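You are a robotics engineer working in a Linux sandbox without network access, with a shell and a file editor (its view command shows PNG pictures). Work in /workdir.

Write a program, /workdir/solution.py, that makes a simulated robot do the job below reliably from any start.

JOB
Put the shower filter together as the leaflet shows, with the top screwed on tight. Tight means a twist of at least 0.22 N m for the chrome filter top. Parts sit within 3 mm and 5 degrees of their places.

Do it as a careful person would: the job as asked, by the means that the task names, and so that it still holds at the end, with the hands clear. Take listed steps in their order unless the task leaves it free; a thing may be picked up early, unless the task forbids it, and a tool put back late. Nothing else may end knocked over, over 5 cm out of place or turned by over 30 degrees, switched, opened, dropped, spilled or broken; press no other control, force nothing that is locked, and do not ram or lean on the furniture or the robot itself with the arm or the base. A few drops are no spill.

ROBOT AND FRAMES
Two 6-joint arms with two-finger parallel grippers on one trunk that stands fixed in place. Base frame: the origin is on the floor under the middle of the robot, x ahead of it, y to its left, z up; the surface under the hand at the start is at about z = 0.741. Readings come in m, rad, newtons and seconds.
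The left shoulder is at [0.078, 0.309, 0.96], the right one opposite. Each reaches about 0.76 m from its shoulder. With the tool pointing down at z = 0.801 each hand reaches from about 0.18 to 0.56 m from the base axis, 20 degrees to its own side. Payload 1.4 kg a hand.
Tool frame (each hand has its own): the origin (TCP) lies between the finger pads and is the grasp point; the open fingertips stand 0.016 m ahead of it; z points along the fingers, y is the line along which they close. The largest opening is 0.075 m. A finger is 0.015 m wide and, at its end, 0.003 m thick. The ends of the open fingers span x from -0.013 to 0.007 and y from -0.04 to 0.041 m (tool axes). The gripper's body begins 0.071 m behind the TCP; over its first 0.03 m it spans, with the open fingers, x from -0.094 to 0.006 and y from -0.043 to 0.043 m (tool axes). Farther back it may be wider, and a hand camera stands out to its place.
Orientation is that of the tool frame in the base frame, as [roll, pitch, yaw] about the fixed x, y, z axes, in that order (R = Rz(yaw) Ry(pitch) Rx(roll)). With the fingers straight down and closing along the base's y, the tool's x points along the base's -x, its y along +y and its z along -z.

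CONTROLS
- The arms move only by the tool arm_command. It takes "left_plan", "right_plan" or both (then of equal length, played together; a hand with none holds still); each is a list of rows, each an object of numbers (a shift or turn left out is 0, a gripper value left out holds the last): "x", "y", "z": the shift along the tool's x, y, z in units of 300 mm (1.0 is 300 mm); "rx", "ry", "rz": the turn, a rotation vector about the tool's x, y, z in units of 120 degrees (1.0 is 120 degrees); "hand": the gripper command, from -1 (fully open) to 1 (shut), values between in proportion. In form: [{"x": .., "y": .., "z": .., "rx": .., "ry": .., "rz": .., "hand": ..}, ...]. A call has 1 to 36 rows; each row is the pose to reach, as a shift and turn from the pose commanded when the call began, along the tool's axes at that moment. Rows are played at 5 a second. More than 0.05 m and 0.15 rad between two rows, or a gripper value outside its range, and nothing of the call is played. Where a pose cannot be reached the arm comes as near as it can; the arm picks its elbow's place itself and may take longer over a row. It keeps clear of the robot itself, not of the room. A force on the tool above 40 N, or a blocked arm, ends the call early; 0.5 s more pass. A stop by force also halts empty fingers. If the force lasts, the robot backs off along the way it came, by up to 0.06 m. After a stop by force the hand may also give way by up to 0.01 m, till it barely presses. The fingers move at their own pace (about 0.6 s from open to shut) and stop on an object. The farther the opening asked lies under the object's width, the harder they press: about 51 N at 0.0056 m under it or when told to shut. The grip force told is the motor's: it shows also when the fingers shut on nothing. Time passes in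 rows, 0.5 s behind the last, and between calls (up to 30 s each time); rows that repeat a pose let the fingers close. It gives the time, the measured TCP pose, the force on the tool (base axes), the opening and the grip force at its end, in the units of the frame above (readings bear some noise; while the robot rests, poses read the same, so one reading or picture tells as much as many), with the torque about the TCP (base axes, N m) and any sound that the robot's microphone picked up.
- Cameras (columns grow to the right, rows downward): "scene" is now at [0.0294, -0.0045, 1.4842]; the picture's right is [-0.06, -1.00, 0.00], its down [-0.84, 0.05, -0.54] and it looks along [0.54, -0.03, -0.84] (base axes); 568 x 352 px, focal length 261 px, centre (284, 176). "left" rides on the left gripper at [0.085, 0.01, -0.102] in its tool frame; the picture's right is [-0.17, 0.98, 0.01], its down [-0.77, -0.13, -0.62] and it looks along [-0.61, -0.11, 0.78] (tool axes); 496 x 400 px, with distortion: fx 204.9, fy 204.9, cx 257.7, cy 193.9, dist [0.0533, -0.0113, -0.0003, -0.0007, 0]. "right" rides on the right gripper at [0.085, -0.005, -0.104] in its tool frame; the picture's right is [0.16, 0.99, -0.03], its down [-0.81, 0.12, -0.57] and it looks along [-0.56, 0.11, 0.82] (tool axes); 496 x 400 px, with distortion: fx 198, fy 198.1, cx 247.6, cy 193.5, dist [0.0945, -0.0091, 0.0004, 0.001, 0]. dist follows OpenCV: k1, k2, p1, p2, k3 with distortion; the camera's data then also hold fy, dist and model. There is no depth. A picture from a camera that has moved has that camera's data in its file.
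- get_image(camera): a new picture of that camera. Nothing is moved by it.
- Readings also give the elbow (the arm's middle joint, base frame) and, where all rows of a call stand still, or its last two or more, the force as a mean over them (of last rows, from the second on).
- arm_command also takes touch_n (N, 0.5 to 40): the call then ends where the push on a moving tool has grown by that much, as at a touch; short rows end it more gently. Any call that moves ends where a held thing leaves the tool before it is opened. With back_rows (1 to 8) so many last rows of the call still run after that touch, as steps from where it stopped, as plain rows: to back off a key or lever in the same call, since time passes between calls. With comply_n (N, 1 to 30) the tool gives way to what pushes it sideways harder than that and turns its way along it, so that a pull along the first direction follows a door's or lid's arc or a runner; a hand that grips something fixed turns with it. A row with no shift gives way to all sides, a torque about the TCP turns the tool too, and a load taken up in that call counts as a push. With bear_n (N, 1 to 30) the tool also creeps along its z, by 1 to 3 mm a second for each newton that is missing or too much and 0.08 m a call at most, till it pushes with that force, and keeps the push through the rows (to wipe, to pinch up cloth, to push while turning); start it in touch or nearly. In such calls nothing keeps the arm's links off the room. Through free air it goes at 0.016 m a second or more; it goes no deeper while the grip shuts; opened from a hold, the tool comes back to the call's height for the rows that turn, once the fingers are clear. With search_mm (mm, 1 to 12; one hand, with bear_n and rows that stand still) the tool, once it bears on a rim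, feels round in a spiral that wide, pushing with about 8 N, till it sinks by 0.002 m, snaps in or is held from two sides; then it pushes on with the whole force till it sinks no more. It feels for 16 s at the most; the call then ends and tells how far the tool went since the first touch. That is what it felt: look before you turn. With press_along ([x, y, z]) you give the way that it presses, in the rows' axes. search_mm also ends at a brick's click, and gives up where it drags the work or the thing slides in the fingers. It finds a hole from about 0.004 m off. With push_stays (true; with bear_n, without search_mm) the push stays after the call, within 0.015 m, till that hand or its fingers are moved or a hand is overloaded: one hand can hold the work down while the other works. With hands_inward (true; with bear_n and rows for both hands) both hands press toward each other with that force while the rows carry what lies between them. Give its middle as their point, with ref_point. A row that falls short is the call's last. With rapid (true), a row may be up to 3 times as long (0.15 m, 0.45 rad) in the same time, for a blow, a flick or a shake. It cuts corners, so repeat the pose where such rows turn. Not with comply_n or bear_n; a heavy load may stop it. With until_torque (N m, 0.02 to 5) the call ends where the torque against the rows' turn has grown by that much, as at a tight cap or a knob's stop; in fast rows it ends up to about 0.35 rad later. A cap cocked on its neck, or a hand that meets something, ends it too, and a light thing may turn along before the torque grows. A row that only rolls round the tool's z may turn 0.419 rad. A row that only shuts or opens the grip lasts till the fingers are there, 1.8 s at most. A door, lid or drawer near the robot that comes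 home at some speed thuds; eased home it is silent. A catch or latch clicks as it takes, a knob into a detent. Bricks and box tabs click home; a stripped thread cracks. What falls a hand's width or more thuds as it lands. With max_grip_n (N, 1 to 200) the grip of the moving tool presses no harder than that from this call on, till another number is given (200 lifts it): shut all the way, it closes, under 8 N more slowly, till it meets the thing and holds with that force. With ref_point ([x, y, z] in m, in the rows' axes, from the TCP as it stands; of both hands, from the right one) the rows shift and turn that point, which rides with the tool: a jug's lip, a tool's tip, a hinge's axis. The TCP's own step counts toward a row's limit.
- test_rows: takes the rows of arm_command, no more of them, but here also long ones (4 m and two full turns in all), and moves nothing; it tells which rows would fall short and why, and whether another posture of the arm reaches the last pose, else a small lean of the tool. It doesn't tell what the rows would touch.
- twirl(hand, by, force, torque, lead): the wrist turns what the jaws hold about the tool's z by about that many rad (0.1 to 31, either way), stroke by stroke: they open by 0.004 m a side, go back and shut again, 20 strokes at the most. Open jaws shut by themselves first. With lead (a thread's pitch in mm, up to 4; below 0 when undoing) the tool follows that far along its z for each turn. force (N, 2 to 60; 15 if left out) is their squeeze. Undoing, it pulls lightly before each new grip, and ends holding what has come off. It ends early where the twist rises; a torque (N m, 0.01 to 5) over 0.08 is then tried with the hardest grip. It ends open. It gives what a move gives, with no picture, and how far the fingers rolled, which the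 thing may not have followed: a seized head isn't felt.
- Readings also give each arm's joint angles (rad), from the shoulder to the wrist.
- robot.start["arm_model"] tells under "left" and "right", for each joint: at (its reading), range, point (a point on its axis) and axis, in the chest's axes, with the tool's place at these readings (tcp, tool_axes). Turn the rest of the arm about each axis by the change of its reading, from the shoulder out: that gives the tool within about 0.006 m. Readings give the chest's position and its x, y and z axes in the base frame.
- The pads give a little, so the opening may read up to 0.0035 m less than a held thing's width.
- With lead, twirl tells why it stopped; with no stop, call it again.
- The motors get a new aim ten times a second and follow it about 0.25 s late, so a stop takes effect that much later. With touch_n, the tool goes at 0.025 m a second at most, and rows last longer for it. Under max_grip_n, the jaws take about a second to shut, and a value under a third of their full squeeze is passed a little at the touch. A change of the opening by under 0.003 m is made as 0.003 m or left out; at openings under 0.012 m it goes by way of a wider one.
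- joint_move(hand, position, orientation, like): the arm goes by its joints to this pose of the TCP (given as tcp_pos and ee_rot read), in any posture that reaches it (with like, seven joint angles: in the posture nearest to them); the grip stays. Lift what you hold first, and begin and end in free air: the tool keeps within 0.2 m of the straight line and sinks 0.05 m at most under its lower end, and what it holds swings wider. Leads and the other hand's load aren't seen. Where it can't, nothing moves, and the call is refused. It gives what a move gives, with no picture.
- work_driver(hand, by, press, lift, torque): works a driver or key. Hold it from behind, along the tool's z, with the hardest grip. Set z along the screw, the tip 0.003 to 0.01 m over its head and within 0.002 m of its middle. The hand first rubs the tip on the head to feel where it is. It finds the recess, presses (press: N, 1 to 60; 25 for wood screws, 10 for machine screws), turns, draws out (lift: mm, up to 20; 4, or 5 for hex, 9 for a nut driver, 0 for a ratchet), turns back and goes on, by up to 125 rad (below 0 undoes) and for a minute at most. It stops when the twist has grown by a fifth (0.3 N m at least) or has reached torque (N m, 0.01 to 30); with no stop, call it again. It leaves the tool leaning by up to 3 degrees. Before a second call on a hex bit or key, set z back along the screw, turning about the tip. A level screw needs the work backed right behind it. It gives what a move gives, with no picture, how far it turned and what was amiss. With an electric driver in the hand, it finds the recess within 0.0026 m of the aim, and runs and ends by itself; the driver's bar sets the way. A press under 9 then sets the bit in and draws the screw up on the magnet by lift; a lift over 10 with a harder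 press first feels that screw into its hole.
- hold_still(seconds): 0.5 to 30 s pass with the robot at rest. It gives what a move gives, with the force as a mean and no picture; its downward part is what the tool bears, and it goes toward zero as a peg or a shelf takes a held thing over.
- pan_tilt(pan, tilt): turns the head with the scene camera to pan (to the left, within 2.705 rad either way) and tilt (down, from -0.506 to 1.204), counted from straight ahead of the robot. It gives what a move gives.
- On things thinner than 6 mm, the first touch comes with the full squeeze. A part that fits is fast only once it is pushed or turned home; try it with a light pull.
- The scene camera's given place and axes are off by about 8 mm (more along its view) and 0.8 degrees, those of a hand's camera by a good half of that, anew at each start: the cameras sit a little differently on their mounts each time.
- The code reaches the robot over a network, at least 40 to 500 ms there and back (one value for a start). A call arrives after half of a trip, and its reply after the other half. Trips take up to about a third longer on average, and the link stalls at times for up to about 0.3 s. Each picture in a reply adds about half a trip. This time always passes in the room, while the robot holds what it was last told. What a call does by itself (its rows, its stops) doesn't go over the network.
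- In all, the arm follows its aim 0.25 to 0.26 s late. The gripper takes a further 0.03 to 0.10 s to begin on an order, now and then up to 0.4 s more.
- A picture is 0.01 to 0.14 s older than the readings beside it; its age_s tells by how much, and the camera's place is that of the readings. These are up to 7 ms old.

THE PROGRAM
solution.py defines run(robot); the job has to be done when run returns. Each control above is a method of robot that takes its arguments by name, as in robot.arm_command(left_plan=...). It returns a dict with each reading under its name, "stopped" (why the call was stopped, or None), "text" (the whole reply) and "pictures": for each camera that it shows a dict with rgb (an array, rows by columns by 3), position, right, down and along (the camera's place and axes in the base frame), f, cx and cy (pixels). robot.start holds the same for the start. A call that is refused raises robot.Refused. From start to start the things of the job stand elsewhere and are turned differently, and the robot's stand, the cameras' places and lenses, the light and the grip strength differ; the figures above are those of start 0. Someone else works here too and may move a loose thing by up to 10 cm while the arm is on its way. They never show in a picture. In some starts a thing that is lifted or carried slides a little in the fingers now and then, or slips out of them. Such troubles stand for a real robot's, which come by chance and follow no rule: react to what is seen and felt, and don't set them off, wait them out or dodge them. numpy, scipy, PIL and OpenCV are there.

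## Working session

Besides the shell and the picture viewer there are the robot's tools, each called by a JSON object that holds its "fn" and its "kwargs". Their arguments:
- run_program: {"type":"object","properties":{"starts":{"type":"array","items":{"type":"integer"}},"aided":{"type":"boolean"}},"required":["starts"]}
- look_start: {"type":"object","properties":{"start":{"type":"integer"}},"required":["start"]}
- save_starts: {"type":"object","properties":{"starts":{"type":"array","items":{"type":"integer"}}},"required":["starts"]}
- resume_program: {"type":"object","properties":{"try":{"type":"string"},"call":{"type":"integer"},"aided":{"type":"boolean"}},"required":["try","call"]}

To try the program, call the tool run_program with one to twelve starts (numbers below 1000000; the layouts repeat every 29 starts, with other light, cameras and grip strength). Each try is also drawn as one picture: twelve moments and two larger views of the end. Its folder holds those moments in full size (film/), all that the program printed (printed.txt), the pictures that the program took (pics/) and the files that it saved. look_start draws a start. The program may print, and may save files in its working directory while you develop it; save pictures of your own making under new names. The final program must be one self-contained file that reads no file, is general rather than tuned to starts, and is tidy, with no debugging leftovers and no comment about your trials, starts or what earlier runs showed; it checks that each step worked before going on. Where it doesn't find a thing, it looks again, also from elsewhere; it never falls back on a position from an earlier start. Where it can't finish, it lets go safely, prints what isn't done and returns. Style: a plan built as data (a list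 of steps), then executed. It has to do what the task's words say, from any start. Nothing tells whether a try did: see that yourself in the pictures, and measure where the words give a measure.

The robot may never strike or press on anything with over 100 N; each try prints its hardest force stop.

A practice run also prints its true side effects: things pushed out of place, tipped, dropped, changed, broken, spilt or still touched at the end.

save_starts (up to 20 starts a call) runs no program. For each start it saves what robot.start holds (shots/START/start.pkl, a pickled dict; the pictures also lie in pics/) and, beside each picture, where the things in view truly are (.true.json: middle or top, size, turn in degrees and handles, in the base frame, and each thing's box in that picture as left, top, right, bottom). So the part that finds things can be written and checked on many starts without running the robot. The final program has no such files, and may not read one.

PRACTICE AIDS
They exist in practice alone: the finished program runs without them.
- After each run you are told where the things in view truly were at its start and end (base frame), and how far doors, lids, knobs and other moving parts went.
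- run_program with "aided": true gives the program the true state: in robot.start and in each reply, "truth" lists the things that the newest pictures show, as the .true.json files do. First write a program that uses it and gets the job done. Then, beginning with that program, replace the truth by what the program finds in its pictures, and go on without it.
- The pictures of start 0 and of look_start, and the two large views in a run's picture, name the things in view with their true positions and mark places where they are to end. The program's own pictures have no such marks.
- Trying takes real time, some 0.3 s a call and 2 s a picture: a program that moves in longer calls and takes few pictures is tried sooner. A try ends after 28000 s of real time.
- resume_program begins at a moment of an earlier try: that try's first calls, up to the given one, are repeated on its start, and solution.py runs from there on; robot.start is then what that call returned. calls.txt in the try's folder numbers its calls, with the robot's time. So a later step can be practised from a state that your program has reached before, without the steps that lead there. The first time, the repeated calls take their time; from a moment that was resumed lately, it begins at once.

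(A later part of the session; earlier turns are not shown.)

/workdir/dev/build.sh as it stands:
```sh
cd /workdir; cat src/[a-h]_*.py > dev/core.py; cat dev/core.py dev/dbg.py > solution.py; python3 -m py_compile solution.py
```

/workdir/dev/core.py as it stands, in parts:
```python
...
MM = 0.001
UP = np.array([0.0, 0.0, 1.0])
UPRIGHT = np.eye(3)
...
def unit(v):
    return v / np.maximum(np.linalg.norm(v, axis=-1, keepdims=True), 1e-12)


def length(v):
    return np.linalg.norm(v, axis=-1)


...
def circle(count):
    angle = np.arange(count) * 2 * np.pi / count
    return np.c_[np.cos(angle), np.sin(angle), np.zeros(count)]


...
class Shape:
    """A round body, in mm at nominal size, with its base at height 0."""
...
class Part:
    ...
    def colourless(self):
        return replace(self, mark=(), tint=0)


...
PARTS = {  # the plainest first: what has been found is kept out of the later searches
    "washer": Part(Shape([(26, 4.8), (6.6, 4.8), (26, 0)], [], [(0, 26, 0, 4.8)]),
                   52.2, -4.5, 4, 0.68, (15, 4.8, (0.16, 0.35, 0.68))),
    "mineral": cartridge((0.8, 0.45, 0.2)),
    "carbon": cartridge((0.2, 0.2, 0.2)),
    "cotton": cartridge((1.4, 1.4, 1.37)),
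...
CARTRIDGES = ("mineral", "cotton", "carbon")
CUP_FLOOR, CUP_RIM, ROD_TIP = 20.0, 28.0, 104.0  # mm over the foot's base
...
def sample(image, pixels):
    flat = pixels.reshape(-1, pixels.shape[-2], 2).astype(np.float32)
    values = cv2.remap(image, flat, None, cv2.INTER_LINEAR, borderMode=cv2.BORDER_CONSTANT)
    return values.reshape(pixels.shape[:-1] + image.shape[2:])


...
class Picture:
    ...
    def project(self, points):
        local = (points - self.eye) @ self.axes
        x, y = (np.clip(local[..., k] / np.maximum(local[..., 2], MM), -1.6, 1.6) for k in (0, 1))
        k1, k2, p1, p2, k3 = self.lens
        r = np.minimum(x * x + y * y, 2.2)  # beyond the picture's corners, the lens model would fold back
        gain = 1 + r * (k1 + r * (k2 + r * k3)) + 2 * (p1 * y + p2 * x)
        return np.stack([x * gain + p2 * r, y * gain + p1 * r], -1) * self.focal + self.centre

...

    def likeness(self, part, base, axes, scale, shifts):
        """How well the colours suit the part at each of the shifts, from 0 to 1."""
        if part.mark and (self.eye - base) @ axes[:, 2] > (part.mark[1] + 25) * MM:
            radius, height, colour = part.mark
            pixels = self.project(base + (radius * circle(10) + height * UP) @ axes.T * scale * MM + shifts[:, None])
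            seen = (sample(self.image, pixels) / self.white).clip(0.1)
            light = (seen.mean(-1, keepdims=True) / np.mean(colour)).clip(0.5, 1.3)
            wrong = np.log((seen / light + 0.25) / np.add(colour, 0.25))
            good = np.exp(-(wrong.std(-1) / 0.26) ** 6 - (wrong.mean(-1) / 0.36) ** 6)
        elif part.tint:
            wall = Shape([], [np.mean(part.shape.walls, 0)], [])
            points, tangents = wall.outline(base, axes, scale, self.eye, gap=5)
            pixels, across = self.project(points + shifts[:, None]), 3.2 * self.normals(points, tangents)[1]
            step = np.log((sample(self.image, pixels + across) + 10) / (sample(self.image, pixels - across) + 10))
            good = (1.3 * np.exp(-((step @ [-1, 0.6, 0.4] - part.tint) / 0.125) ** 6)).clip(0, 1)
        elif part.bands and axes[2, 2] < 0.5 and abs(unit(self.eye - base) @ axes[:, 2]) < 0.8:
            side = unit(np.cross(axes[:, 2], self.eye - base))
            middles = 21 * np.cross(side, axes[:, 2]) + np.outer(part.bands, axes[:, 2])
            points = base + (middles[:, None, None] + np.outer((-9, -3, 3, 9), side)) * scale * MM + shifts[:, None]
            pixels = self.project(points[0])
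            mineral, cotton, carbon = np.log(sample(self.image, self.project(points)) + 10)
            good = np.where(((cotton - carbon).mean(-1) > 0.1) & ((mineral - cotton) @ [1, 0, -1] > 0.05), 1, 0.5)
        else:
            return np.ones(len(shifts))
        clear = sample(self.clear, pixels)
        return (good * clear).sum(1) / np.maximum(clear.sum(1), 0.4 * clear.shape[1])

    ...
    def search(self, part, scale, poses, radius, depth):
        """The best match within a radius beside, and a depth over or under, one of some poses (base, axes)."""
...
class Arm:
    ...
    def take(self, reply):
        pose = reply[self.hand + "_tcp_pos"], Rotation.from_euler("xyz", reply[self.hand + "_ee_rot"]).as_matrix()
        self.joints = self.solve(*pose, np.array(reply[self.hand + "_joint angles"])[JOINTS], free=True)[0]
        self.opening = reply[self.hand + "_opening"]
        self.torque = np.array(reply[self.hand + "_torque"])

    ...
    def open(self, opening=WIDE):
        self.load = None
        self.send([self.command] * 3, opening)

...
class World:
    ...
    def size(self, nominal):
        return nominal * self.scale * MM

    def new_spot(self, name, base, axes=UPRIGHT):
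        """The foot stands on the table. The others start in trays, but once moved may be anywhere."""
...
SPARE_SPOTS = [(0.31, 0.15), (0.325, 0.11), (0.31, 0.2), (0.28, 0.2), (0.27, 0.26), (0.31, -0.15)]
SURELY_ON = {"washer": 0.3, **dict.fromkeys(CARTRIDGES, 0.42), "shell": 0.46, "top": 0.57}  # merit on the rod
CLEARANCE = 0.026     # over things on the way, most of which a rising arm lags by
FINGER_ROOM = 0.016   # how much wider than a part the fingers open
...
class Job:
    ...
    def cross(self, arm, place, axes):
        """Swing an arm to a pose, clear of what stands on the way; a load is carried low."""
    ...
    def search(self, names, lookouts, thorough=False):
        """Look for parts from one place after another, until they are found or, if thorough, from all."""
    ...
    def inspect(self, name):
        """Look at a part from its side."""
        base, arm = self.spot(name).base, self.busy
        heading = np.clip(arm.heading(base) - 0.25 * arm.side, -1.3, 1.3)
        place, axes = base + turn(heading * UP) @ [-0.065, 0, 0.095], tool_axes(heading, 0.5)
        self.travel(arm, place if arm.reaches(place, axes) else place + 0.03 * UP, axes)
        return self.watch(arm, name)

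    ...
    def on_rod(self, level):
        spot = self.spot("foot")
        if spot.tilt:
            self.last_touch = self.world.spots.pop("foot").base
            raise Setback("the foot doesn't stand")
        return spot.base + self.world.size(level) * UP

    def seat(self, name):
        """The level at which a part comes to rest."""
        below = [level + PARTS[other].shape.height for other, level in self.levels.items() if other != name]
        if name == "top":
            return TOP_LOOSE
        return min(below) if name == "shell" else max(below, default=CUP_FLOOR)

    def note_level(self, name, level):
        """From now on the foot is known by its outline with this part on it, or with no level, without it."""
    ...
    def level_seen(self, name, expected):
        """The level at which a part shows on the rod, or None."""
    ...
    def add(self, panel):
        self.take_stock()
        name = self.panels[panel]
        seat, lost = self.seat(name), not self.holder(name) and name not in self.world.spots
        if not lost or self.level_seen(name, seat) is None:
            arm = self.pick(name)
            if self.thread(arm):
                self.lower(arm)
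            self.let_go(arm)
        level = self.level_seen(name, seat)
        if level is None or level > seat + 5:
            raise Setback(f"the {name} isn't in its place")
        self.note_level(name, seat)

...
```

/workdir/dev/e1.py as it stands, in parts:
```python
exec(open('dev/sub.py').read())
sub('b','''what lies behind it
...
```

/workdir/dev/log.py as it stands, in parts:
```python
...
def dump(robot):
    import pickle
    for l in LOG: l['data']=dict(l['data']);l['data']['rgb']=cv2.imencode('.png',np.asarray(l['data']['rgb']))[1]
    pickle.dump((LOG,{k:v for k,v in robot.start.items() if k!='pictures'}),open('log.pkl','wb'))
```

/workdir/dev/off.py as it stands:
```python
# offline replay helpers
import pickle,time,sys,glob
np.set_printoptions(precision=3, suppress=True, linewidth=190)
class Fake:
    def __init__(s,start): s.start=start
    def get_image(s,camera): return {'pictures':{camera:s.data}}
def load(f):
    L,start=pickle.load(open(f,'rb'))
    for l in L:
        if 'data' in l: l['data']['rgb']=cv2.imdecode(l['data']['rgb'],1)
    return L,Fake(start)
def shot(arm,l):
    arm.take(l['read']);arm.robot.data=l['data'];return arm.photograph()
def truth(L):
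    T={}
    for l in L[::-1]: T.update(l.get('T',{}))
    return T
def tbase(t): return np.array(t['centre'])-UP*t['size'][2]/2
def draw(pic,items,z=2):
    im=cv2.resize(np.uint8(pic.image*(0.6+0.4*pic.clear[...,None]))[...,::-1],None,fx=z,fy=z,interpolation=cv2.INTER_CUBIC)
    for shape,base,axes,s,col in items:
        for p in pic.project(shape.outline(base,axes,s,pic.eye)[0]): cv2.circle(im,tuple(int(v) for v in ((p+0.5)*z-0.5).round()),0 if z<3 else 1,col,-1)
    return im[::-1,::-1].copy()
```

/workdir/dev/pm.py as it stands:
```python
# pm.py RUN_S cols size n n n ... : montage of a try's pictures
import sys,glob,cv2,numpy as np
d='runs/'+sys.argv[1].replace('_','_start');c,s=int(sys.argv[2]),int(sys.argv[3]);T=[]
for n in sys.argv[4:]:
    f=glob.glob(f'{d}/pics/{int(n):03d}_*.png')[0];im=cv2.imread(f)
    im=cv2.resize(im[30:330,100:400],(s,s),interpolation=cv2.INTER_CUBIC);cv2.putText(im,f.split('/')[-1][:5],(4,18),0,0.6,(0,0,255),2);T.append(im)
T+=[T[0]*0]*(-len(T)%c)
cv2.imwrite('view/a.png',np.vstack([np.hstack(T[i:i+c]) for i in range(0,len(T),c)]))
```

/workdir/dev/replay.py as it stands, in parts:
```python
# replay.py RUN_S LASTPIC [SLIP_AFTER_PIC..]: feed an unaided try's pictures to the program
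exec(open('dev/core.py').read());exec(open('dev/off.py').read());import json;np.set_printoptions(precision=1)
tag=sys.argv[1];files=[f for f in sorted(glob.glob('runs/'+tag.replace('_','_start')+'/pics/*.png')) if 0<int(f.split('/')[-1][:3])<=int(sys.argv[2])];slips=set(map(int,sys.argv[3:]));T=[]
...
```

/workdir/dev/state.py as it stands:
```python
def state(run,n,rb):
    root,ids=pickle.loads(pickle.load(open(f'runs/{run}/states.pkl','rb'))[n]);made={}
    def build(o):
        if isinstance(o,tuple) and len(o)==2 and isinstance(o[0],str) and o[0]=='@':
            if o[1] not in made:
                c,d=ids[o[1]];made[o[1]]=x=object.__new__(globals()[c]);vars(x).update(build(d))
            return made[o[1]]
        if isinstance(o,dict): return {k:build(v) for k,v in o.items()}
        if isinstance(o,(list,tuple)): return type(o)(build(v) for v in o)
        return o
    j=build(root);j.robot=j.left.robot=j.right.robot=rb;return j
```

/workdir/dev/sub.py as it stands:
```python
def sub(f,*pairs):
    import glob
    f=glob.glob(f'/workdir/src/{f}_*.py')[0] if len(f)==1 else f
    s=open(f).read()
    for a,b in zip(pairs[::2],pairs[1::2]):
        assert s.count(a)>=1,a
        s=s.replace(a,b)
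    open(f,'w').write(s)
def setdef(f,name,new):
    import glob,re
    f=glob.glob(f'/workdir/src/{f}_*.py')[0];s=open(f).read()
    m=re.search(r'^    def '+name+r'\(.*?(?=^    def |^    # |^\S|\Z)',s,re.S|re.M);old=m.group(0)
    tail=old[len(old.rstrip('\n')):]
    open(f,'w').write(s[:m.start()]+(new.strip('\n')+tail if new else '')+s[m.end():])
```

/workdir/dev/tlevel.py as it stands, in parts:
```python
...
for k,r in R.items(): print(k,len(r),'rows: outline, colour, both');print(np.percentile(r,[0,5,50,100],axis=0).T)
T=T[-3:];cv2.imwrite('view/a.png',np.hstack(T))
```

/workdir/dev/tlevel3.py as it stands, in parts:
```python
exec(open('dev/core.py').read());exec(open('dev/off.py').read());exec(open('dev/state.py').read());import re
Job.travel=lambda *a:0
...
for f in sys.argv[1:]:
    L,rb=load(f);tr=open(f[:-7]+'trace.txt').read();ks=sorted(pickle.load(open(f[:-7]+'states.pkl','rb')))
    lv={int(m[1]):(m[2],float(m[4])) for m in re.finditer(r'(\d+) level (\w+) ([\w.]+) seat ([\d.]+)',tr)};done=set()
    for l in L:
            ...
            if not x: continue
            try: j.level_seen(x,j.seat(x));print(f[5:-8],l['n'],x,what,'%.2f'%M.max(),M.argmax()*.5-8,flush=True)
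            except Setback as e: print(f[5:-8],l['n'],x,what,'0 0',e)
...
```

```bash
cd /workdir && export OMP_NUM_THREADS=1 && cat > dev/mklev.py <<'E'
exec(open('dev/core.py').read());exec(open('dev/off.py').read());exec(open('dev/state.py').read());import re
Job.travel=lambda *a:0
_m=Picture.merit
def merit(p,*a):
    global M;M=(p,a);return _m(p,*a)
Picture.merit=merit;OUT=[]
for f in sys.argv[1:]:
    L,rb=load(f);tr=open(f[:-7]+'trace.txt').read();ks=sorted(pickle.load(open(f[:-7]+'states.pkl','rb')))
    lv={int(m[1]):(m[2],float(m[4])) for m in re.finditer(r'(\d+) level (\w+) ([\w.]+) seat ([\d.]+)',tr)};k=re.search(r'(\d+) STEP put on the shell',tr)
    for l in L:
        if not k or l['n'] not in lv or not(lv[l['n']][0]=='shell' or l['n']==int(k[1])): continue
        on=length(np.subtract(l['T']['shell']['centre'],l['T']['foot']['centre'])[:2])<0.01
        j=state(f[5:-8],int(k[1]),rb);j.world.spots={'foot':j.world.spots['foot']};j.busy=getattr(j,l['cam']);rb.data=l['data']
        for a in j.arms: a.take(l['read']);a.load=None
        try: j.level_seen('shell',j.seat('shell'))
        except Setback: continue
        p,a=M;OUT.append((f[5:-8],l['n'],on,l['data'],p.eye,p.axes,p.white,np.packbits(p.clear>0),a[1],a[3]))
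pickle.dump(OUT,open('dev/shellev.pkl','wb'))
E
python3 dev/mklev.py $(ls runs/04[4-7]*/log.pkl runs/055*/log.pkl runs/06*/log.pkl); cat > dev/tshellev.py <<'E'
exec(open('dev/core.py').read());exec(open('dev/off.py').read());np.set_printoptions(precision=2);R={};T=[]
sh=PARTS['shell'];s=sh.shape
V={'both':sh,'outline':sh.colourless(),'upper rim':replace(sh.colourless(),shape=Shape(s.rings[:2],[],[])),'rim+walls':replace(sh.colourless(),shape=Shape(s.rings[:2],s.walls,[])),'outer':replace(sh.colourless(),shape=Shape(s.rings[:1],s.walls[:1],[]))}
for tag,n,on,data,eye,ax,white,clear,base,scale in pickle.load(open('dev/shellev.pkl','rb')):
    p=Picture(data);p.eye,p.axes,p.white=eye,ax,white;p.clear=np.unpackbits(clear)[:400*496].reshape(400,496).astype(np.float32)
    shifts=np.arange(-8,80,.5)[:,None]*UP*scale*MM
    for k,v in V.items(): R.setdefault((k,bool(on)),[]).append(p.merit(v,base,UPRIGHT,scale,shifts).max())
    if (tag[-4:],n) in(('3001',317),('3001',238),('3006',234)): T.append(cv2.resize(cv2.getRectSubPix(data['rgb'],(150,170),tuple(map(float,p.project(base+.03*UP))))[::-1,::-1,::-1],None,fx=2,fy=2))
for k,v in sorted(R.items()): print(k,len(v),np.percentile(v,[0,5,50,95,100]))
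L,_=pickle.load(open('runs/062_start3004/log.pkl','rb'));l=[l for l in L if l['n']==316][0];im=cv2.imdecode(l['data']['rgb'],1)[...,::-1].copy()
for q in l['fits'][-1]['px']: cv2.circle(im,tuple(q.round().astype(int)),0,(0,0,255))
cv2.imwrite('view/a.png',np.hstack(T+[im[:340][::-1,::-1]]))
E
python3 dev/tshellev.py
```

```text
('both', False) 51 [0.14 0.18 0.27 0.34 0.4 ]
('both', True) 45 [0.34 0.37 0.74 0.98 1.  ]
('outer', False) 51 [0.28 0.33 0.49 0.65 0.78]
('outer', True) 45 [0.64 0.71 0.98 1.35 1.48]
('outline', False) 51 [0.57 0.61 0.77 1.02 1.07]
('outline', True) 45 [0.8  0.83 1.05 1.26 1.31]
('rim+walls', False) 51 [0.47 0.56 0.69 1.06 1.12]
('rim+walls', True) 45 [0.8  0.85 1.12 1.33 1.4 ]
('upper rim', False) 51 [0.73 0.79 1.02 1.31 1.47]
('upper rim', True) 45 [0.77 0.86 1.01 1.44 1.51]
```

View /workdir/view/a.png

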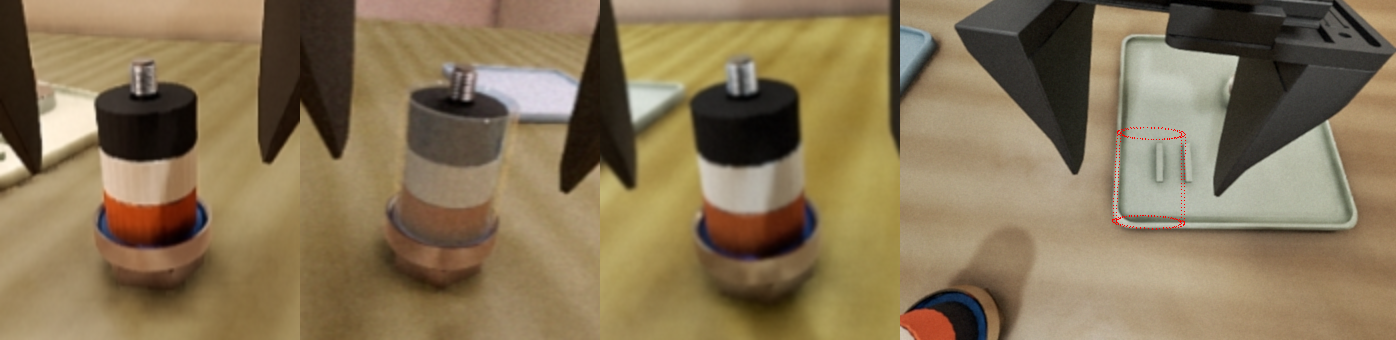

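```bash
cd /workdir && export OMP_NUM_THREADS=1 && cat > dev/tshellev2.py <<'E'
exec(open('dev/core.py').read());exec(open('dev/off.py').read());np.set_printoptions(precision=2);R={}
for tag,n,on,data,eye,ax,white,clear,base,scale in pickle.load(open('dev/shellev.pkl','rb')):
    p=Picture(data);p.eye,p.axes,p.white=eye,ax,white
    side=unit(np.cross(UP,eye-base));pts=base+(22*np.cross(side,UP)+np.outer((11,32,53),UP)[:,None]+np.outer((-9,-3,3,9),side))*scale*MM
    c=np.log(sample(p.image,p.project(pts))+10).mean((1,2))
    m=p.merit(PARTS['shell'],base,UPRIGHT,scale,np.arange(-8,80,.5)[:,None]*UP*scale*MM)
    R.setdefault(bool(on),[]).append([np.ptp(c),m.argmax()*.5-8])
for k,v in sorted(R.items()): print(k,len(v),np.percentile(v,[0,5,50,95,100],axis=0).T)
E
python3 dev/tshellev2.py
```

```text
False 51 [[ 1.66  1.77  2.    2.13  2.27]
 [-1.   -1.    0.5  24.25 67.  ]]
True 45 [[ 0.33  0.35  0.44  0.52  0.53]
 [-1.5  -0.4   1.    3.    3.5 ]]
```

```bash
cd /workdir && export OMP_NUM_THREADS=1 && python3 - <<'E'
exec(open('dev/sub.py').read())
sub('c','''            side = unit(np.cross(axes[:, 2], self.eye - base))
            middles = 21 * np.cross(side, axes[:, 2]) + np.outer(part.bands, axes[:, 2])
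            points = base + (middles[:, None, None] + np.outer((-9, -3, 3, 9), side)) * scale * MM + shifts[:, None]
            pixels = self.project(points[0])
            mineral, cotton, carbon = np.log(sample(self.image, self.project(points)) + 10)
''','''            (mineral, cotton, carbon), pixels = self.band_colours(part.bands, base, axes, scale, shifts)
''','''    def likeness(self''','''    def band_colours(self, heights, base, axes, scale, shifts=np.zeros((1, 3))):
        """The log colours on the near side of a stack's cartridges at these heights, and the first one's pixels."""
        side = unit(np.cross(axes[:, 2], self.eye - base))
        middles = 21 * np.cross(side, axes[:, 2]) + np.outer(heights, axes[:, 2])
        points = base + (middles[:, None, None] + np.outer((-9, -3, 3, 9), side)) * scale * MM + shifts[:, None]
        return np.log(sample(self.image, self.project(points)) + 10), self.project(points[0])

    def likeness(self''')
setdef('g','level_seen','''    def level_seen(self, name, expected, enough=0.3):
        """The level at which a part shows on the rod, or None."""
        known, rises = self.levels.get(name), np.arange(-8, ROD_TIP + 1 - expected, 0.5)
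        self.note_level(name, expected)
        bands = self.world.parts["foot"].bands
        try:
            self.world.new_spot("foot", self.on_rod(0))
            picture = self.inspect("foot")
        finally:
            self.note_level(name, known)
        merits = picture.merit(PARTS[name], self.on_rod(expected), UPRIGHT, self.world.scale,
                               self.world.size(rises)[:, None] * UP)
        there = merits.max() > enough
        if name == "shell":  # its outline is faint, but it veils the white and the black cartridge to nearly one grey
            _, cotton, carbon = picture.band_colours(bands, self.on_rod(0), UPRIGHT, self.world.scale)[0]
            there = (cotton - carbon).mean() < 1.1
        self.note_level(name, expected + rises[merits.argmax()] if there else None)
        return self.levels.get(name)
''')
sub('g','''SURELY_ON = {"washer": 0.3, **dict.fromkeys(CARTRIDGES, 0.42), "shell": 0.46, "top": 0.57}  # merit on the rod
''','','''        if not lost or self.level_seen(name, seat) is None:
''','''        if not lost or self.level_seen(name, seat, enough=0.57 if name == "top" else 0.42) is None:
''')
E
sh dev/build.sh; awk 'length>120' src/*.py; sed -i "s/try: j.level_seen(x,j.seat(x));print(f\[5:-8\],l\['n'\],x,what,/try: g=j.level_seen(x,j.seat(x));print(f[5:-8],g,x,what,/" dev/tlevel3.py; python3 dev/tlevel3.py runs/062_start300[169]/log.pkl runs/061_start2058/log.pkl | grep -E "shell|top on" | cut -c10- | tr '\n' ';'; for s in 3016 3017 3018 3020 3021 3022 3024 3025 3027 3029 3044 3042; do echo -n "$s:$((s%29)) "; done
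```

```text
3001 None shell absent 0.14 0.0;3001 25.8 shell on 0.34 1.0;3001 91.0 top on 0.96 -1.0;3006 None shell absent 0.41 2.0;3006 25.3 shell on 0.97 0.5;3006 90.5 top on 0.97 -1.5;3009 None shell absent 0.27 0.5;3009 27.3 shell on 0.46 2.5;3009 92.0 top on 1.02 0.0;2058 None shell absent 0.26 0.0;2058 25.8 shell on 0.89 1.0;2058 92.0 top on 0.94 0.0;3016:0 3017:1 3018:2 3020:4 3021:5 3022:6 3024:8 3025:9 3027:11 3029:13 3044:28 3042:26 
```

```bash
cd /workdir && cat src/[a-h]_*.py > solution.py && python3 -m py_compile solution.py && cp solution.py dev/final_v3.py && wc -l solution.py
```

```text
1574 solution.py
```

{"fn": "run_program", "kwargs": {"starts": [3016,3017,3018,3020,3021,3022,3024,3025,3027,3029,3044,3042], "aided": false}}

```text
start 3016: the program ran to its end; ended at 817 s after 502 calls; force stops 0; side effects: none; picture: runs/063_start3016/film.png
truly, at the start (base frame, m): chrome filter foot middle [0.483, -0.078, 0.792], turned -14.0 degrees; blue sealing washer middle [0.426, -0.225, 0.756], turned 79.0 degrees; mineral cartridge middle [0.532, 0.115, 0.757], turned 45.0 degrees; cotton cartridge middle [0.569, 0.185, 0.757], turned -63.0 degrees; carbon cartridge middle [0.591, 0.098, 0.757], turned -172.0 degrees; clear filter shell middle [0.531, -0.222, 0.779], turned 162.0 degrees; chrome filter top middle [0.423, -0.32, 0.765], turned -21.0 degrees; green filter tray middle [0.468, -0.271, 0.747], turned -90.0 degrees
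truly, at the end (base frame, m): chrome filter foot middle [0.325, 0.0, 0.792], turned -110.0 degrees; mineral cartridge middle [0.325, -0.001, 0.775], turned -134.0 degrees; cotton cartridge middle [0.325, 0.0, 0.796], turned 145.0 degrees; carbon cartridge middle [0.325, -0.001, 0.817], turned 43.0 degrees; clear filter shell middle [0.325, 0.0, 0.797], turned 84.0 degrees; chrome filter top middle [0.325, 0.0, 0.843], turned -34.0 degrees; green filter tray middle [0.468, -0.271, 0.747], turned -90.0 degrees
put on the first cartridge: the mineral is no longer where it was
The filter is together and its top is tight.

start 3017: the program ran to its end; ended at 1094 s after 539 calls; force stops 0; side effects: none; picture: runs/063_start3017/film.png
truly, at the start (base frame, m): chrome filter foot middle [0.506, 0.047, 0.791], turned 20.0 degrees; blue sealing washer middle [0.44, -0.167, 0.751], turned -58.0 degrees; cotton cartridge middle [0.476, 0.162, 0.753], turned 87.0 degrees; carbon cartridge middle [0.543, 0.197, 0.753], turned -45.0 degrees; mineral cartridge middle [0.451, 0.218, 0.753], turned 73.0 degrees; clear filter shell middle [0.515, -0.147, 0.777], turned 133.0 degrees; chrome filter top middle [0.431, -0.253, 0.761], turned 65.0 degrees; blue cartridge tray middle [0.512, 0.212, 0.742], turned -78.0 degrees; green filter tray middle [0.485, -0.207, 0.742], turned -82.0 degrees
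truly, at the end (base frame, m): chrome filter foot middle [0.333, 0.011, 0.791], turned -141.0 degrees; cotton cartridge middle [0.333, 0.012, 0.773], turned -61.0 degrees; carbon cartridge middle [0.333, 0.011, 0.795], turned 135.0 degrees; mineral cartridge middle [0.333, 0.011, 0.818], turned -141.0 degrees; clear filter shell middle [0.333, 0.012, 0.796], turned 21.0 degrees; chrome filter top middle [0.333, 0.011, 0.846], turned 158.0 degrees; green filter tray middle [0.484, -0.207, 0.742], turned -82.0 degrees; blue cartridge tray middle [0.512, 0.212, 0.742], turned -78.0 degrees
put on the third cartridge: the mineral slipped out of the fingers
The filter is together and its top is tight.

start 3018: the program ran to its end; ended at 851 s after 499 calls; force stops 0; side effects: none; picture: runs/063_start3018/film.png
truly, at the start (base frame, m): chrome filter foot middle [0.407, -0.02, 0.788], turned -165.0 degrees; blue sealing washer middle [0.409, -0.213, 0.753], turned 55.0 degrees; carbon cartridge middle [0.574, 0.082, 0.754], turned 78.0 degrees; mineral cartridge middle [0.494, 0.116, 0.754], turned 173.0 degrees; cotton cartridge middle [0.518, 0.057, 0.754], turned -115.0 degrees; clear filter shell middle [0.475, -0.344, 0.775], turned 22.0 degrees; chrome filter top middle [0.378, -0.29, 0.761], turned 121.0 degrees; green filter tray middle [0.435, -0.268, 0.744], turned -106.0 degrees; filter leaflet middle [0.724, -0.151, 0.867], turned -105.0 degrees; blue cartridge tray middle [0.544, 0.125, 0.744], turned -83.0 degrees
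truly, at the end (base frame, m): chrome filter foot middle [0.326, 0.002, 0.788], turned 59.0 degrees; carbon cartridge middle [0.326, 0.002, 0.771], turned -116.0 degrees; mineral cartridge middle [0.326, 0.002, 0.792], turned 1.0 degrees; cotton cartridge middle [0.326, 0.002, 0.812], turned 79.0 degrees; clear filter shell middle [0.326, 0.002, 0.793], turned -71.0 degrees; chrome filter top middle [0.326, 0.002, 0.837], turned 31.0 degrees; green filter tray middle [0.435, -0.268, 0.744], turned -106.0 degrees
The filter is together and its top is tight.

start 3020: the program ran to its end; ended at 868 s after 509 calls; force stops 0; side effects: none; picture: runs/063_start3020/film.png
truly, at the start (base frame, m): chrome filter foot middle [0.436, 0.085, 0.798], turned 76.0 degrees; blue sealing washer middle [0.435, -0.03, 0.762], turned -51.0 degrees; mineral cartridge middle [0.421, 0.274, 0.763], turned 37.0 degrees; cotton cartridge middle [0.386, 0.363, 0.763], turned 149.0 degrees; carbon cartridge middle [0.488, 0.348, 0.763], turned 176.0 degrees; clear filter shell middle [0.503, -0.032, 0.785], turned 115.0 degrees; chrome filter top middle [0.551, -0.097, 0.771], turned -16.0 degrees; blue cartridge tray middle [0.431, 0.333, 0.753], turned -64.0 degrees; green filter tray middle [0.491, -0.063, 0.753], turned -73.0 degrees
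truly, at the end (base frame, m): chrome filter foot middle [0.331, 0.001, 0.798], turned -74.0 degrees; mineral cartridge middle [0.33, 0.001, 0.781], turned -138.0 degrees; cotton cartridge middle [0.33, 0.001, 0.802], turned -42.0 degrees; carbon cartridge middle [0.33, 0.001, 0.823], turned -11.0 degrees; clear filter shell middle [0.33, 0.001, 0.803], turned 1.0 degrees; chrome filter top middle [0.331, 0.001, 0.849], turned -132.0 degrees; blue cartridge tray middle [0.431, 0.333, 0.753], turned -64.0 degrees
The filter is together and its top is tight.

start 3021: the program ran to its end; ended at 1024 s after 585 calls; force stops 0; side effects: none; picture: runs/063_start3021/film.png
truly, at the start (base frame, m): chrome filter foot middle [0.461, -0.041, 0.802], turned 144.0 degrees; blue sealing washer middle [0.478, -0.175, 0.762], turned -119.0 degrees; mineral cartridge middle [0.49, 0.131, 0.764], turned 82.0 degrees; cotton cartridge middle [0.569, 0.12, 0.764], turned -80.0 degrees; carbon cartridge middle [0.577, 0.193, 0.764], turned -118.0 degrees; clear filter shell middle [0.581, -0.208, 0.788], turned 82.0 degrees; chrome filter top middle [0.47, -0.27, 0.772], turned 117.0 degrees; green filter tray middle [0.525, -0.232, 0.753], turned -95.0 degrees
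truly, at the end (base frame, m): chrome filter foot middle [0.32, 0.009, 0.802], turned 37.0 degrees; mineral cartridge middle [0.32, 0.01, 0.783], turned -67.0 degrees; cotton cartridge middle [0.32, 0.009, 0.806], turned 161.0 degrees; carbon cartridge middle [0.321, 0.008, 0.829], turned 85.0 degrees; clear filter shell middle [0.321, 0.01, 0.807], turned -2.0 degrees; chrome filter top middle [0.32, 0.009, 0.857], turned 6.0 degrees; green filter tray middle [0.525, -0.232, 0.753], turned -95.0 degrees; blue cartridge tray middle [0.536, 0.186, 0.753], turned -92.0 degrees
put on the second cartridge: the cotton slipped out of the fingers
put on the second cartridge: the cotton is no longer where it was
put on the top: the top slipped out of the fingers
The filter is together and its top is tight.

start 3022: the program ran to its end; ended at 859 s after 508 calls; force stops 0; side effects: none; picture: runs/063_start3022/film.png
truly, at the start (base frame, m): chrome filter foot middle [0.43, -0.014, 0.786], turned -143.0 degrees; blue sealing washer middle [0.453, -0.177, 0.751], turned -64.0 degrees; mineral cartridge middle [0.459, 0.173, 0.751], turned -120.0 degrees; cotton cartridge middle [0.544, 0.156, 0.751], turned -134.0 degrees; carbon cartridge middle [0.452, 0.103, 0.751], turned 24.0 degrees; clear filter shell middle [0.539, -0.159, 0.773], turned -168.0 degrees; chrome filter top middle [0.466, -0.271, 0.759], turned 52.0 degrees; green filter tray middle [0.5, -0.229, 0.741], turned -89.0 degrees
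truly, at the end (base frame, m): chrome filter foot middle [0.317, -0.004, 0.786], turned 83.0 degrees; mineral cartridge middle [0.317, -0.005, 0.769], turned 73.0 degrees; cotton cartridge middle [0.317, -0.005, 0.79], turned 58.0 degrees; carbon cartridge middle [0.317, -0.005, 0.811], turned -135.0 degrees; clear filter shell middle [0.317, -0.005, 0.791], turned 88.0 degrees; chrome filter top middle [0.317, -0.004, 0.837], turned 169.0 degrees; green filter tray middle [0.5, -0.229, 0.741], turned -89.0 degrees; blue cartridge tray middle [0.493, 0.171, 0.741], turned -82.0 degrees
The filter is together and its top is tight.

start 3024: the program ran to its end; ended at 1154 s after 622 calls; force stops 0; side effects: none; picture: runs/063_start3024/film.png
truly, at the start (base frame, m): chrome filter foot middle [0.425, -0.063, 0.787], turned -137.0 degrees; blue sealing washer middle [0.464, -0.221, 0.749], turned 77.0 degrees; carbon cartridge middle [0.618, 0.212, 0.751], turned 146.0 degrees; mineral cartridge middle [0.531, 0.196, 0.751], turned -127.0 degrees; cotton cartridge middle [0.557, 0.095, 0.751], turned -48.0 degrees; clear filter shell middle [0.567, -0.256, 0.774], turned -145.0 degrees; chrome filter top middle [0.443, -0.311, 0.759], turned -72.0 degrees; green filter tray middle [0.496, -0.281, 0.74], turned -103.0 degrees
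truly, at the end (base frame, m): chrome filter foot middle [0.334, 0.005, 0.787], turned 118.0 degrees; carbon cartridge middle [0.333, 0.005, 0.77], turned -12.0 degrees; mineral cartridge middle [0.334, 0.005, 0.792], turned 82.0 degrees; cotton cartridge middle [0.334, 0.005, 0.814], turned 178.0 degrees; clear filter shell middle [0.333, 0.004, 0.793], turned 138.0 degrees; chrome filter top middle [0.334, 0.005, 0.841], turned -149.0 degrees; green filter tray middle [0.496, -0.281, 0.74], turned -103.0 degrees
put on the top: the top isn't in its place
put on the top: a pose is out of reach
put on the top: a pose is out of reach
put on the top: a pose is out of reach
put on the top: a pose is out of reach
put on the top: a pose is out of reach
The filter is together and its top is tight.

start 3025: the program ran to its end; ended at 860 s after 520 calls; force stops 0; side effects: none; picture: runs/063_start3025/film.png
truly, at the start (base frame, m): chrome filter foot middle [0.509, 0.121, 0.796], turned -102.0 degrees; blue sealing washer middle [0.496, -0.026, 0.762], turned 78.0 degrees; cotton cartridge middle [0.503, 0.393, 0.762], turned 72.0 degrees; carbon cartridge middle [0.504, 0.281, 0.762], turned -71.0 degrees; mineral cartridge middle [0.547, 0.317, 0.762], turned 33.0 degrees; clear filter shell middle [0.597, 0.001, 0.784], turned 133.0 degrees; chrome filter top middle [0.557, -0.093, 0.77], turned 104.0 degrees; blue cartridge tray middle [0.488, 0.343, 0.753], turned -83.0 degrees
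truly, at the end (base frame, m): chrome filter foot middle [0.337, 0.0, 0.796], turned 106.0 degrees; cotton cartridge middle [0.336, -0.001, 0.78], turned -114.0 degrees; carbon cartridge middle [0.336, 0.0, 0.8], turned 107.0 degrees; mineral cartridge middle [0.336, -0.001, 0.821], turned -143.0 degrees; clear filter shell middle [0.336, 0.0, 0.801], turned -11.0 degrees; chrome filter top middle [0.337, 0.0, 0.846], turned 116.0 degrees; blue cartridge tray middle [0.488, 0.343, 0.753], turned -83.0 degrees
The filter is together and its top is tight.

start 3027: the program ran to its end; ended at 1077 s after 549 calls; force stops 0; side effects: none; picture: runs/063_start3027/film.png
truly, at the start (base frame, m): chrome filter foot middle [0.515, -0.092, 0.798], turned 48.0 degrees; blue sealing washer middle [0.547, -0.25, 0.761], turned -56.0 degrees; mineral cartridge middle [0.564, 0.169, 0.762], turned 81.0 degrees; cotton cartridge middle [0.604, 0.125, 0.762], turned 160.0 degrees; carbon cartridge middle [0.527, 0.078, 0.762], turned 165.0 degrees; clear filter shell middle [0.612, -0.228, 0.785], turned -143.0 degrees; chrome filter top middle [0.565, -0.326, 0.77], turned -142.0 degrees
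truly, at the end (base frame, m): chrome filter foot middle [0.334, 0.003, 0.798], turned -96.0 degrees; mineral cartridge middle [0.333, 0.003, 0.781], turned -73.0 degrees; cotton cartridge middle [0.334, 0.003, 0.803], turned 5.0 degrees; carbon cartridge middle [0.334, 0.002, 0.825], turned 22.0 degrees; clear filter shell middle [0.334, 0.003, 0.804], turned 130.0 degrees; chrome filter top middle [0.334, 0.003, 0.852], turned -35.0 degrees; green filter tray middle [0.601, -0.283, 0.752], turned -76.0 degrees
stand the foot where both hands reach it: the foot is no longer where it was
The filter is together and its top is tight.

start 3029: the program ran to its end; ended at 1355 s after 597 calls; force stops 0; side effects: none; picture: runs/063_start3029/film.png
truly, at the start (base frame, m): chrome filter foot middle [0.514, -0.082, 0.795], turned -1.0 degrees; blue sealing washer middle [0.481, -0.175, 0.757], turned -103.0 degrees; carbon cartridge middle [0.646, 0.271, 0.758], turned 71.0 degrees; mineral cartridge middle [0.551, 0.263, 0.758], turned 91.0 degrees; cotton cartridge middle [0.545, 0.203, 0.758], turned -111.0 degrees; clear filter shell middle [0.546, -0.194, 0.781], turned -35.0 degrees; chrome filter top middle [0.436, -0.247, 0.766], turned -54.0 degrees; green filter tray middle [0.5, -0.227, 0.747], turned -110.0 degrees
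truly, at the end (base frame, m): chrome filter foot middle [0.327, 0.093, 0.767], turned -1.0 degrees; carbon cartridge middle [0.326, 0.076, 0.769], turned -2.0 degrees; mineral cartridge middle [0.327, 0.098, 0.766], turned -15.0 degrees; cotton cartridge middle [0.327, 0.12, 0.764], turned 177.0 degrees; clear filter shell middle [0.306, -0.152, 0.775], turned -50.0 degrees; chrome filter top middle [0.436, -0.247, 0.766], turned -54.0 degrees; green filter tray middle [0.5, -0.227, 0.747], turned -110.0 degrees
stand the foot where both hands reach it: the foot is no longer where it was
put on the first cartridge: the left fingers didn't get the hold they should
put on the second cartridge: the mineral slipped out of the fingers
put on the shell: the shell won't go on in this grip
put on the shell: the foot is no longer where it was
put on the shell: the foot doesn't stand
put on the shell: the foot doesn't stand
put on the shell: the foot doesn't stand
put on the shell: the foot doesn't stand
put on the shell: the foot doesn't stand
put on the shell: the foot doesn't stand
Not done: put on the shell; put on the top; run the top down its thread; tighten the top; stand the filter on the table; take the hands away

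start 3044: the program ran to its end; ended at 963 s after 535 calls; force stops 0; side effects: none; picture: runs/063_start3044/film.png
truly, at the start (base frame, m): chrome filter foot middle [0.496, -0.134, 0.792], turned 134.0 degrees; blue sealing washer middle [0.419, -0.253, 0.757], turned -65.0 degrees; mineral cartridge middle [0.604, 0.048, 0.758], turned -3.0 degrees; cotton cartridge middle [0.586, 0.118, 0.758], turned 16.0 degrees; carbon cartridge middle [0.494, 0.012, 0.758], turned -39.0 degrees; clear filter shell middle [0.504, -0.254, 0.78], turned -90.0 degrees; chrome filter top middle [0.52, -0.346, 0.765], turned 130.0 degrees; green filter tray middle [0.466, -0.306, 0.748], turned -91.0 degrees; filter leaflet middle [0.739, -0.18, 0.875], turned -104.0 degrees; blue cartridge tray middle [0.538, 0.074, 0.748], turned -90.0 degrees
truly, at the end (base frame, m): chrome filter foot middle [0.323, -0.003, 0.792], turned 20.0 degrees; mineral cartridge middle [0.322, -0.003, 0.776], turned -169.0 degrees; cotton cartridge middle [0.322, -0.003, 0.797], turned -156.0 degrees; carbon cartridge middle [0.322, -0.003, 0.818], turned 164.0 degrees; clear filter shell middle [0.322, -0.003, 0.798], turned 170.0 degrees; chrome filter top middle [0.323, -0.003, 0.844], turned -59.0 degrees; green filter tray middle [0.466, -0.306, 0.748], turned -91.0 degrees
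The filter is together and its top is tight.

start 3042: the program ran to its end; ended at 905 s after 505 calls; force stops 0; side effects: none; picture: runs/063_start3042/film.png
truly, at the start (base frame, m): chrome filter foot middle [0.471, -0.008, 0.793], turned -99.0 degrees; blue sealing washer middle [0.466, -0.15, 0.755], turned -104.0 degrees; carbon cartridge middle [0.554, 0.111, 0.756], turned 117.0 degrees; mineral cartridge middle [0.43, 0.146, 0.756], turned 56.0 degrees; cotton cartridge middle [0.519, 0.222, 0.756], turned 71.0 degrees; clear filter shell middle [0.554, -0.176, 0.78], turned -113.0 degrees; chrome filter top middle [0.475, -0.232, 0.765], turned -68.0 degrees; blue cartridge tray middle [0.479, 0.157, 0.746], turned -73.0 degrees; green filter tray middle [0.502, -0.203, 0.746], turned -102.0 degrees
truly, at the end (base frame, m): chrome filter foot middle [0.323, -0.005, 0.793], turned 147.0 degrees; carbon cartridge middle [0.323, -0.005, 0.776], turned -41.0 degrees; mineral cartridge middle [0.322, -0.005, 0.798], turned -102.0 degrees; cotton cartridge middle [0.322, -0.006, 0.82], turned -96.0 degrees; clear filter shell middle [0.323, -0.005, 0.799], turned 150.0 degrees; chrome filter top middle [0.323, -0.005, 0.848], turned -122.0 degrees; green filter tray middle [0.502, -0.203, 0.746], turned -102.0 degrees; blue cartridge tray middle [0.479, 0.157, 0.746], turned -73.0 degrees
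The filter is together and its top is tight.
```

```bash
cd /workdir; for s in 3029; do ls runs/063_start$s/pics | grep png | sed 's/.png//; s/ight//; s/eft//; s/cene/CENE/;s/_//' | tr '\n' ' ' | cut -c480-1100; echo; done
```

```text
3l 286l 290l 295l 299l 300r 302l 303r 305l 306r 308l 309r 318l 320sCENE 322r 325r 329r 334r 338r 339l 341r 342l 344r 345l 347r 348l 350r 351l 353r 354l 356r 357l 359r 360l 362r 363l 366r 367l 369r 370l 372r 373l 375r 376l 378r 379l 381r 382l 384r 385l 387r 388l 390r 391l 393r 394l 397r 398l 400r 401l 403r 404l 406r 407l 409r 410l 412r 413l 415r 416l 418r 419l 421r 422l 424r 425l 427r 428l 431r 432l 434r 435l 437r 438l 440r 441l 443r 444l 446r 447l 449r 450l 452r 453l 455r 456l 458r 459l 464r 474r 476r 478r 480r 483r 486r 490r 495r 498r 499l 503r 505r 508r 510sCENE 512l 514l 516l 518l 520l 522l 527l 529l 531l 534sC
```

{"fn": "save_starts", "kwargs": {"starts": [3029,3024]}}

```text
shots/3029: start.pkl, pics/000_scene.true.json, pics/000_right.true.json, pics/000_left.true.json
shots/3024: start.pkl, pics/000_scene.true.json, pics/000_right.true.json, pics/000_left.true.json
```

```bash
cd /workdir && python3 dev/pm.py 063_3029 5 290 329 334 338 359 362  339 360 363 394 428
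```

```text
(no output)
```

View /workdir/view/a.png

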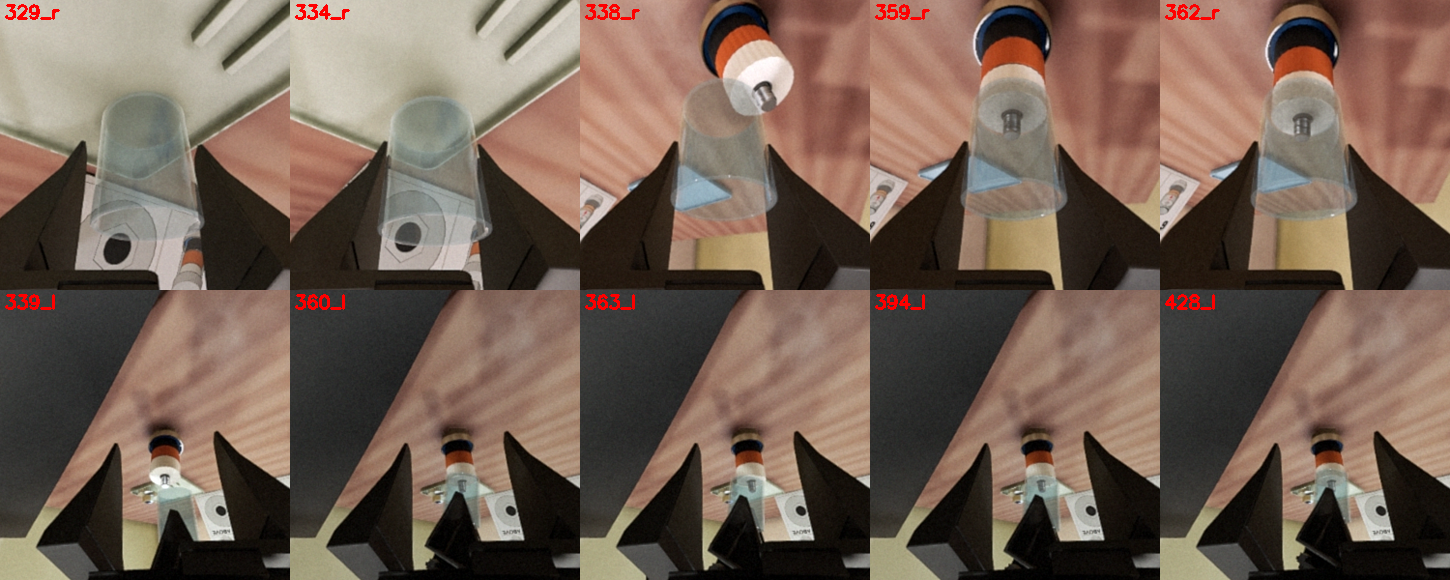

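```bash
cd /workdir && python3 - <<'E'
import json,glob,numpy as np,cv2
np.set_printoptions(precision=4,suppress=True)
d='runs/063_start3029/pics/'
for n in (295,302,305,308,338,341,344,347,350,359,362,366,393,458,464):
    j=json.load(open(glob.glob(d+'%03d_*.json'%n)[0]));print(n,np.array(j['position']),np.array(j['along']))
T=[cv2.resize(cv2.imread(glob.glob(d+'%03d_*.png'%n)[0]),(434,350)) for n in (320,459,464)]
cv2.imwrite('view/a.png',np.hstack(T))
E
grep -v "arm_command$\|get_image$" runs/063_start3029/calls.txt | head
```

```text
295 [0.432  0.2326 0.8552] [ 0.7928 -0.2758 -0.5436]
302 [0.2537 0.091  0.9448] [ 0.4625 -0.704  -0.539 ]
305 [0.2509 0.0914 0.9431] [ 0.4625 -0.7035 -0.5397]
308 [0.2516 0.0909 0.9293] [ 0.462  -0.7029 -0.5408]
338 [ 0.2644 -0.0953  0.9722] [ 0.4987  0.6431 -0.5811]
341 [ 0.2479 -0.109   0.9327] [ 0.5506  0.7038 -0.4489]
344 [ 0.2531 -0.1065  0.9311] [ 0.5556  0.6986 -0.4508]
347 [ 0.248  -0.1148  0.9341] [ 0.5553  0.6988 -0.451 ]
350 [ 0.2535 -0.1077  0.9347] [ 0.5563  0.6998 -0.448 ]
359 [ 0.2549 -0.107   0.9277] [ 0.5564  0.6992 -0.4489]
362 [ 0.2496 -0.1145  0.9317] [ 0.5556  0.699  -0.4503]
366 [ 0.252  -0.1114  0.9193] [ 0.5591  0.7079 -0.4318]
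393 [ 0.2538 -0.1073  0.933 ] [ 0.5544  0.6992 -0.4514]
458 [ 0.2565 -0.1076  0.922 ] [ 0.5535  0.7007 -0.4503]
464 [ 0.2047 -0.2314  0.8635] [ 0.7311  0.5091 -0.4542]
1 1.0 s joint_move
4 3.2 s joint_move
7 5.7 s pan_tilt
```

View /workdir/view/a.png

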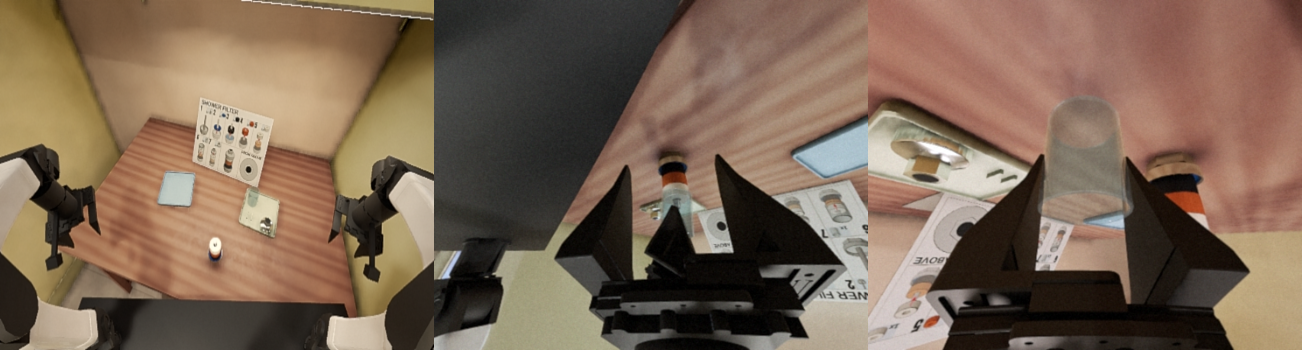

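```bash
cd /workdir && python3 - <<'E'
import json,glob,numpy as np,cv2
np.set_printoptions(precision=3,suppress=True)
d='runs/063_start3029/pics/';T=[]
for n in (474,476,478,480,483,495,498,499,503,505):
    f=glob.glob(d+'%03d_*.png'%n)[0];j=json.load(open(f[:-3]+'json'));print(n,np.array(j['position']),end=' ')
    T.append(cv2.resize(cv2.imread(f),(298,240)));cv2.putText(T[-1],str(n),(4,18),0,0.6,(0,0,255),2)
cv2.imwrite('view/a.png',np.vstack([np.hstack(T[:5]),np.hstack(T[5:])]))
E
```

```text
474 [ 0.252 -0.18   0.888] 476 [ 0.191 -0.133  0.973] 478 [ 0.279 -0.185  1.006] 480 [ 0.295 -0.271  0.974] 483 [ 0.261 -0.288  0.93 ] 495 [ 0.274 -0.263  0.867] 498 [ 0.265 -0.1    0.985] 499 [0.152 0.206 0.953] 503 [ 0.208 -0.026  0.974] 505 [ 0.309 -0.045  1.006] 
```

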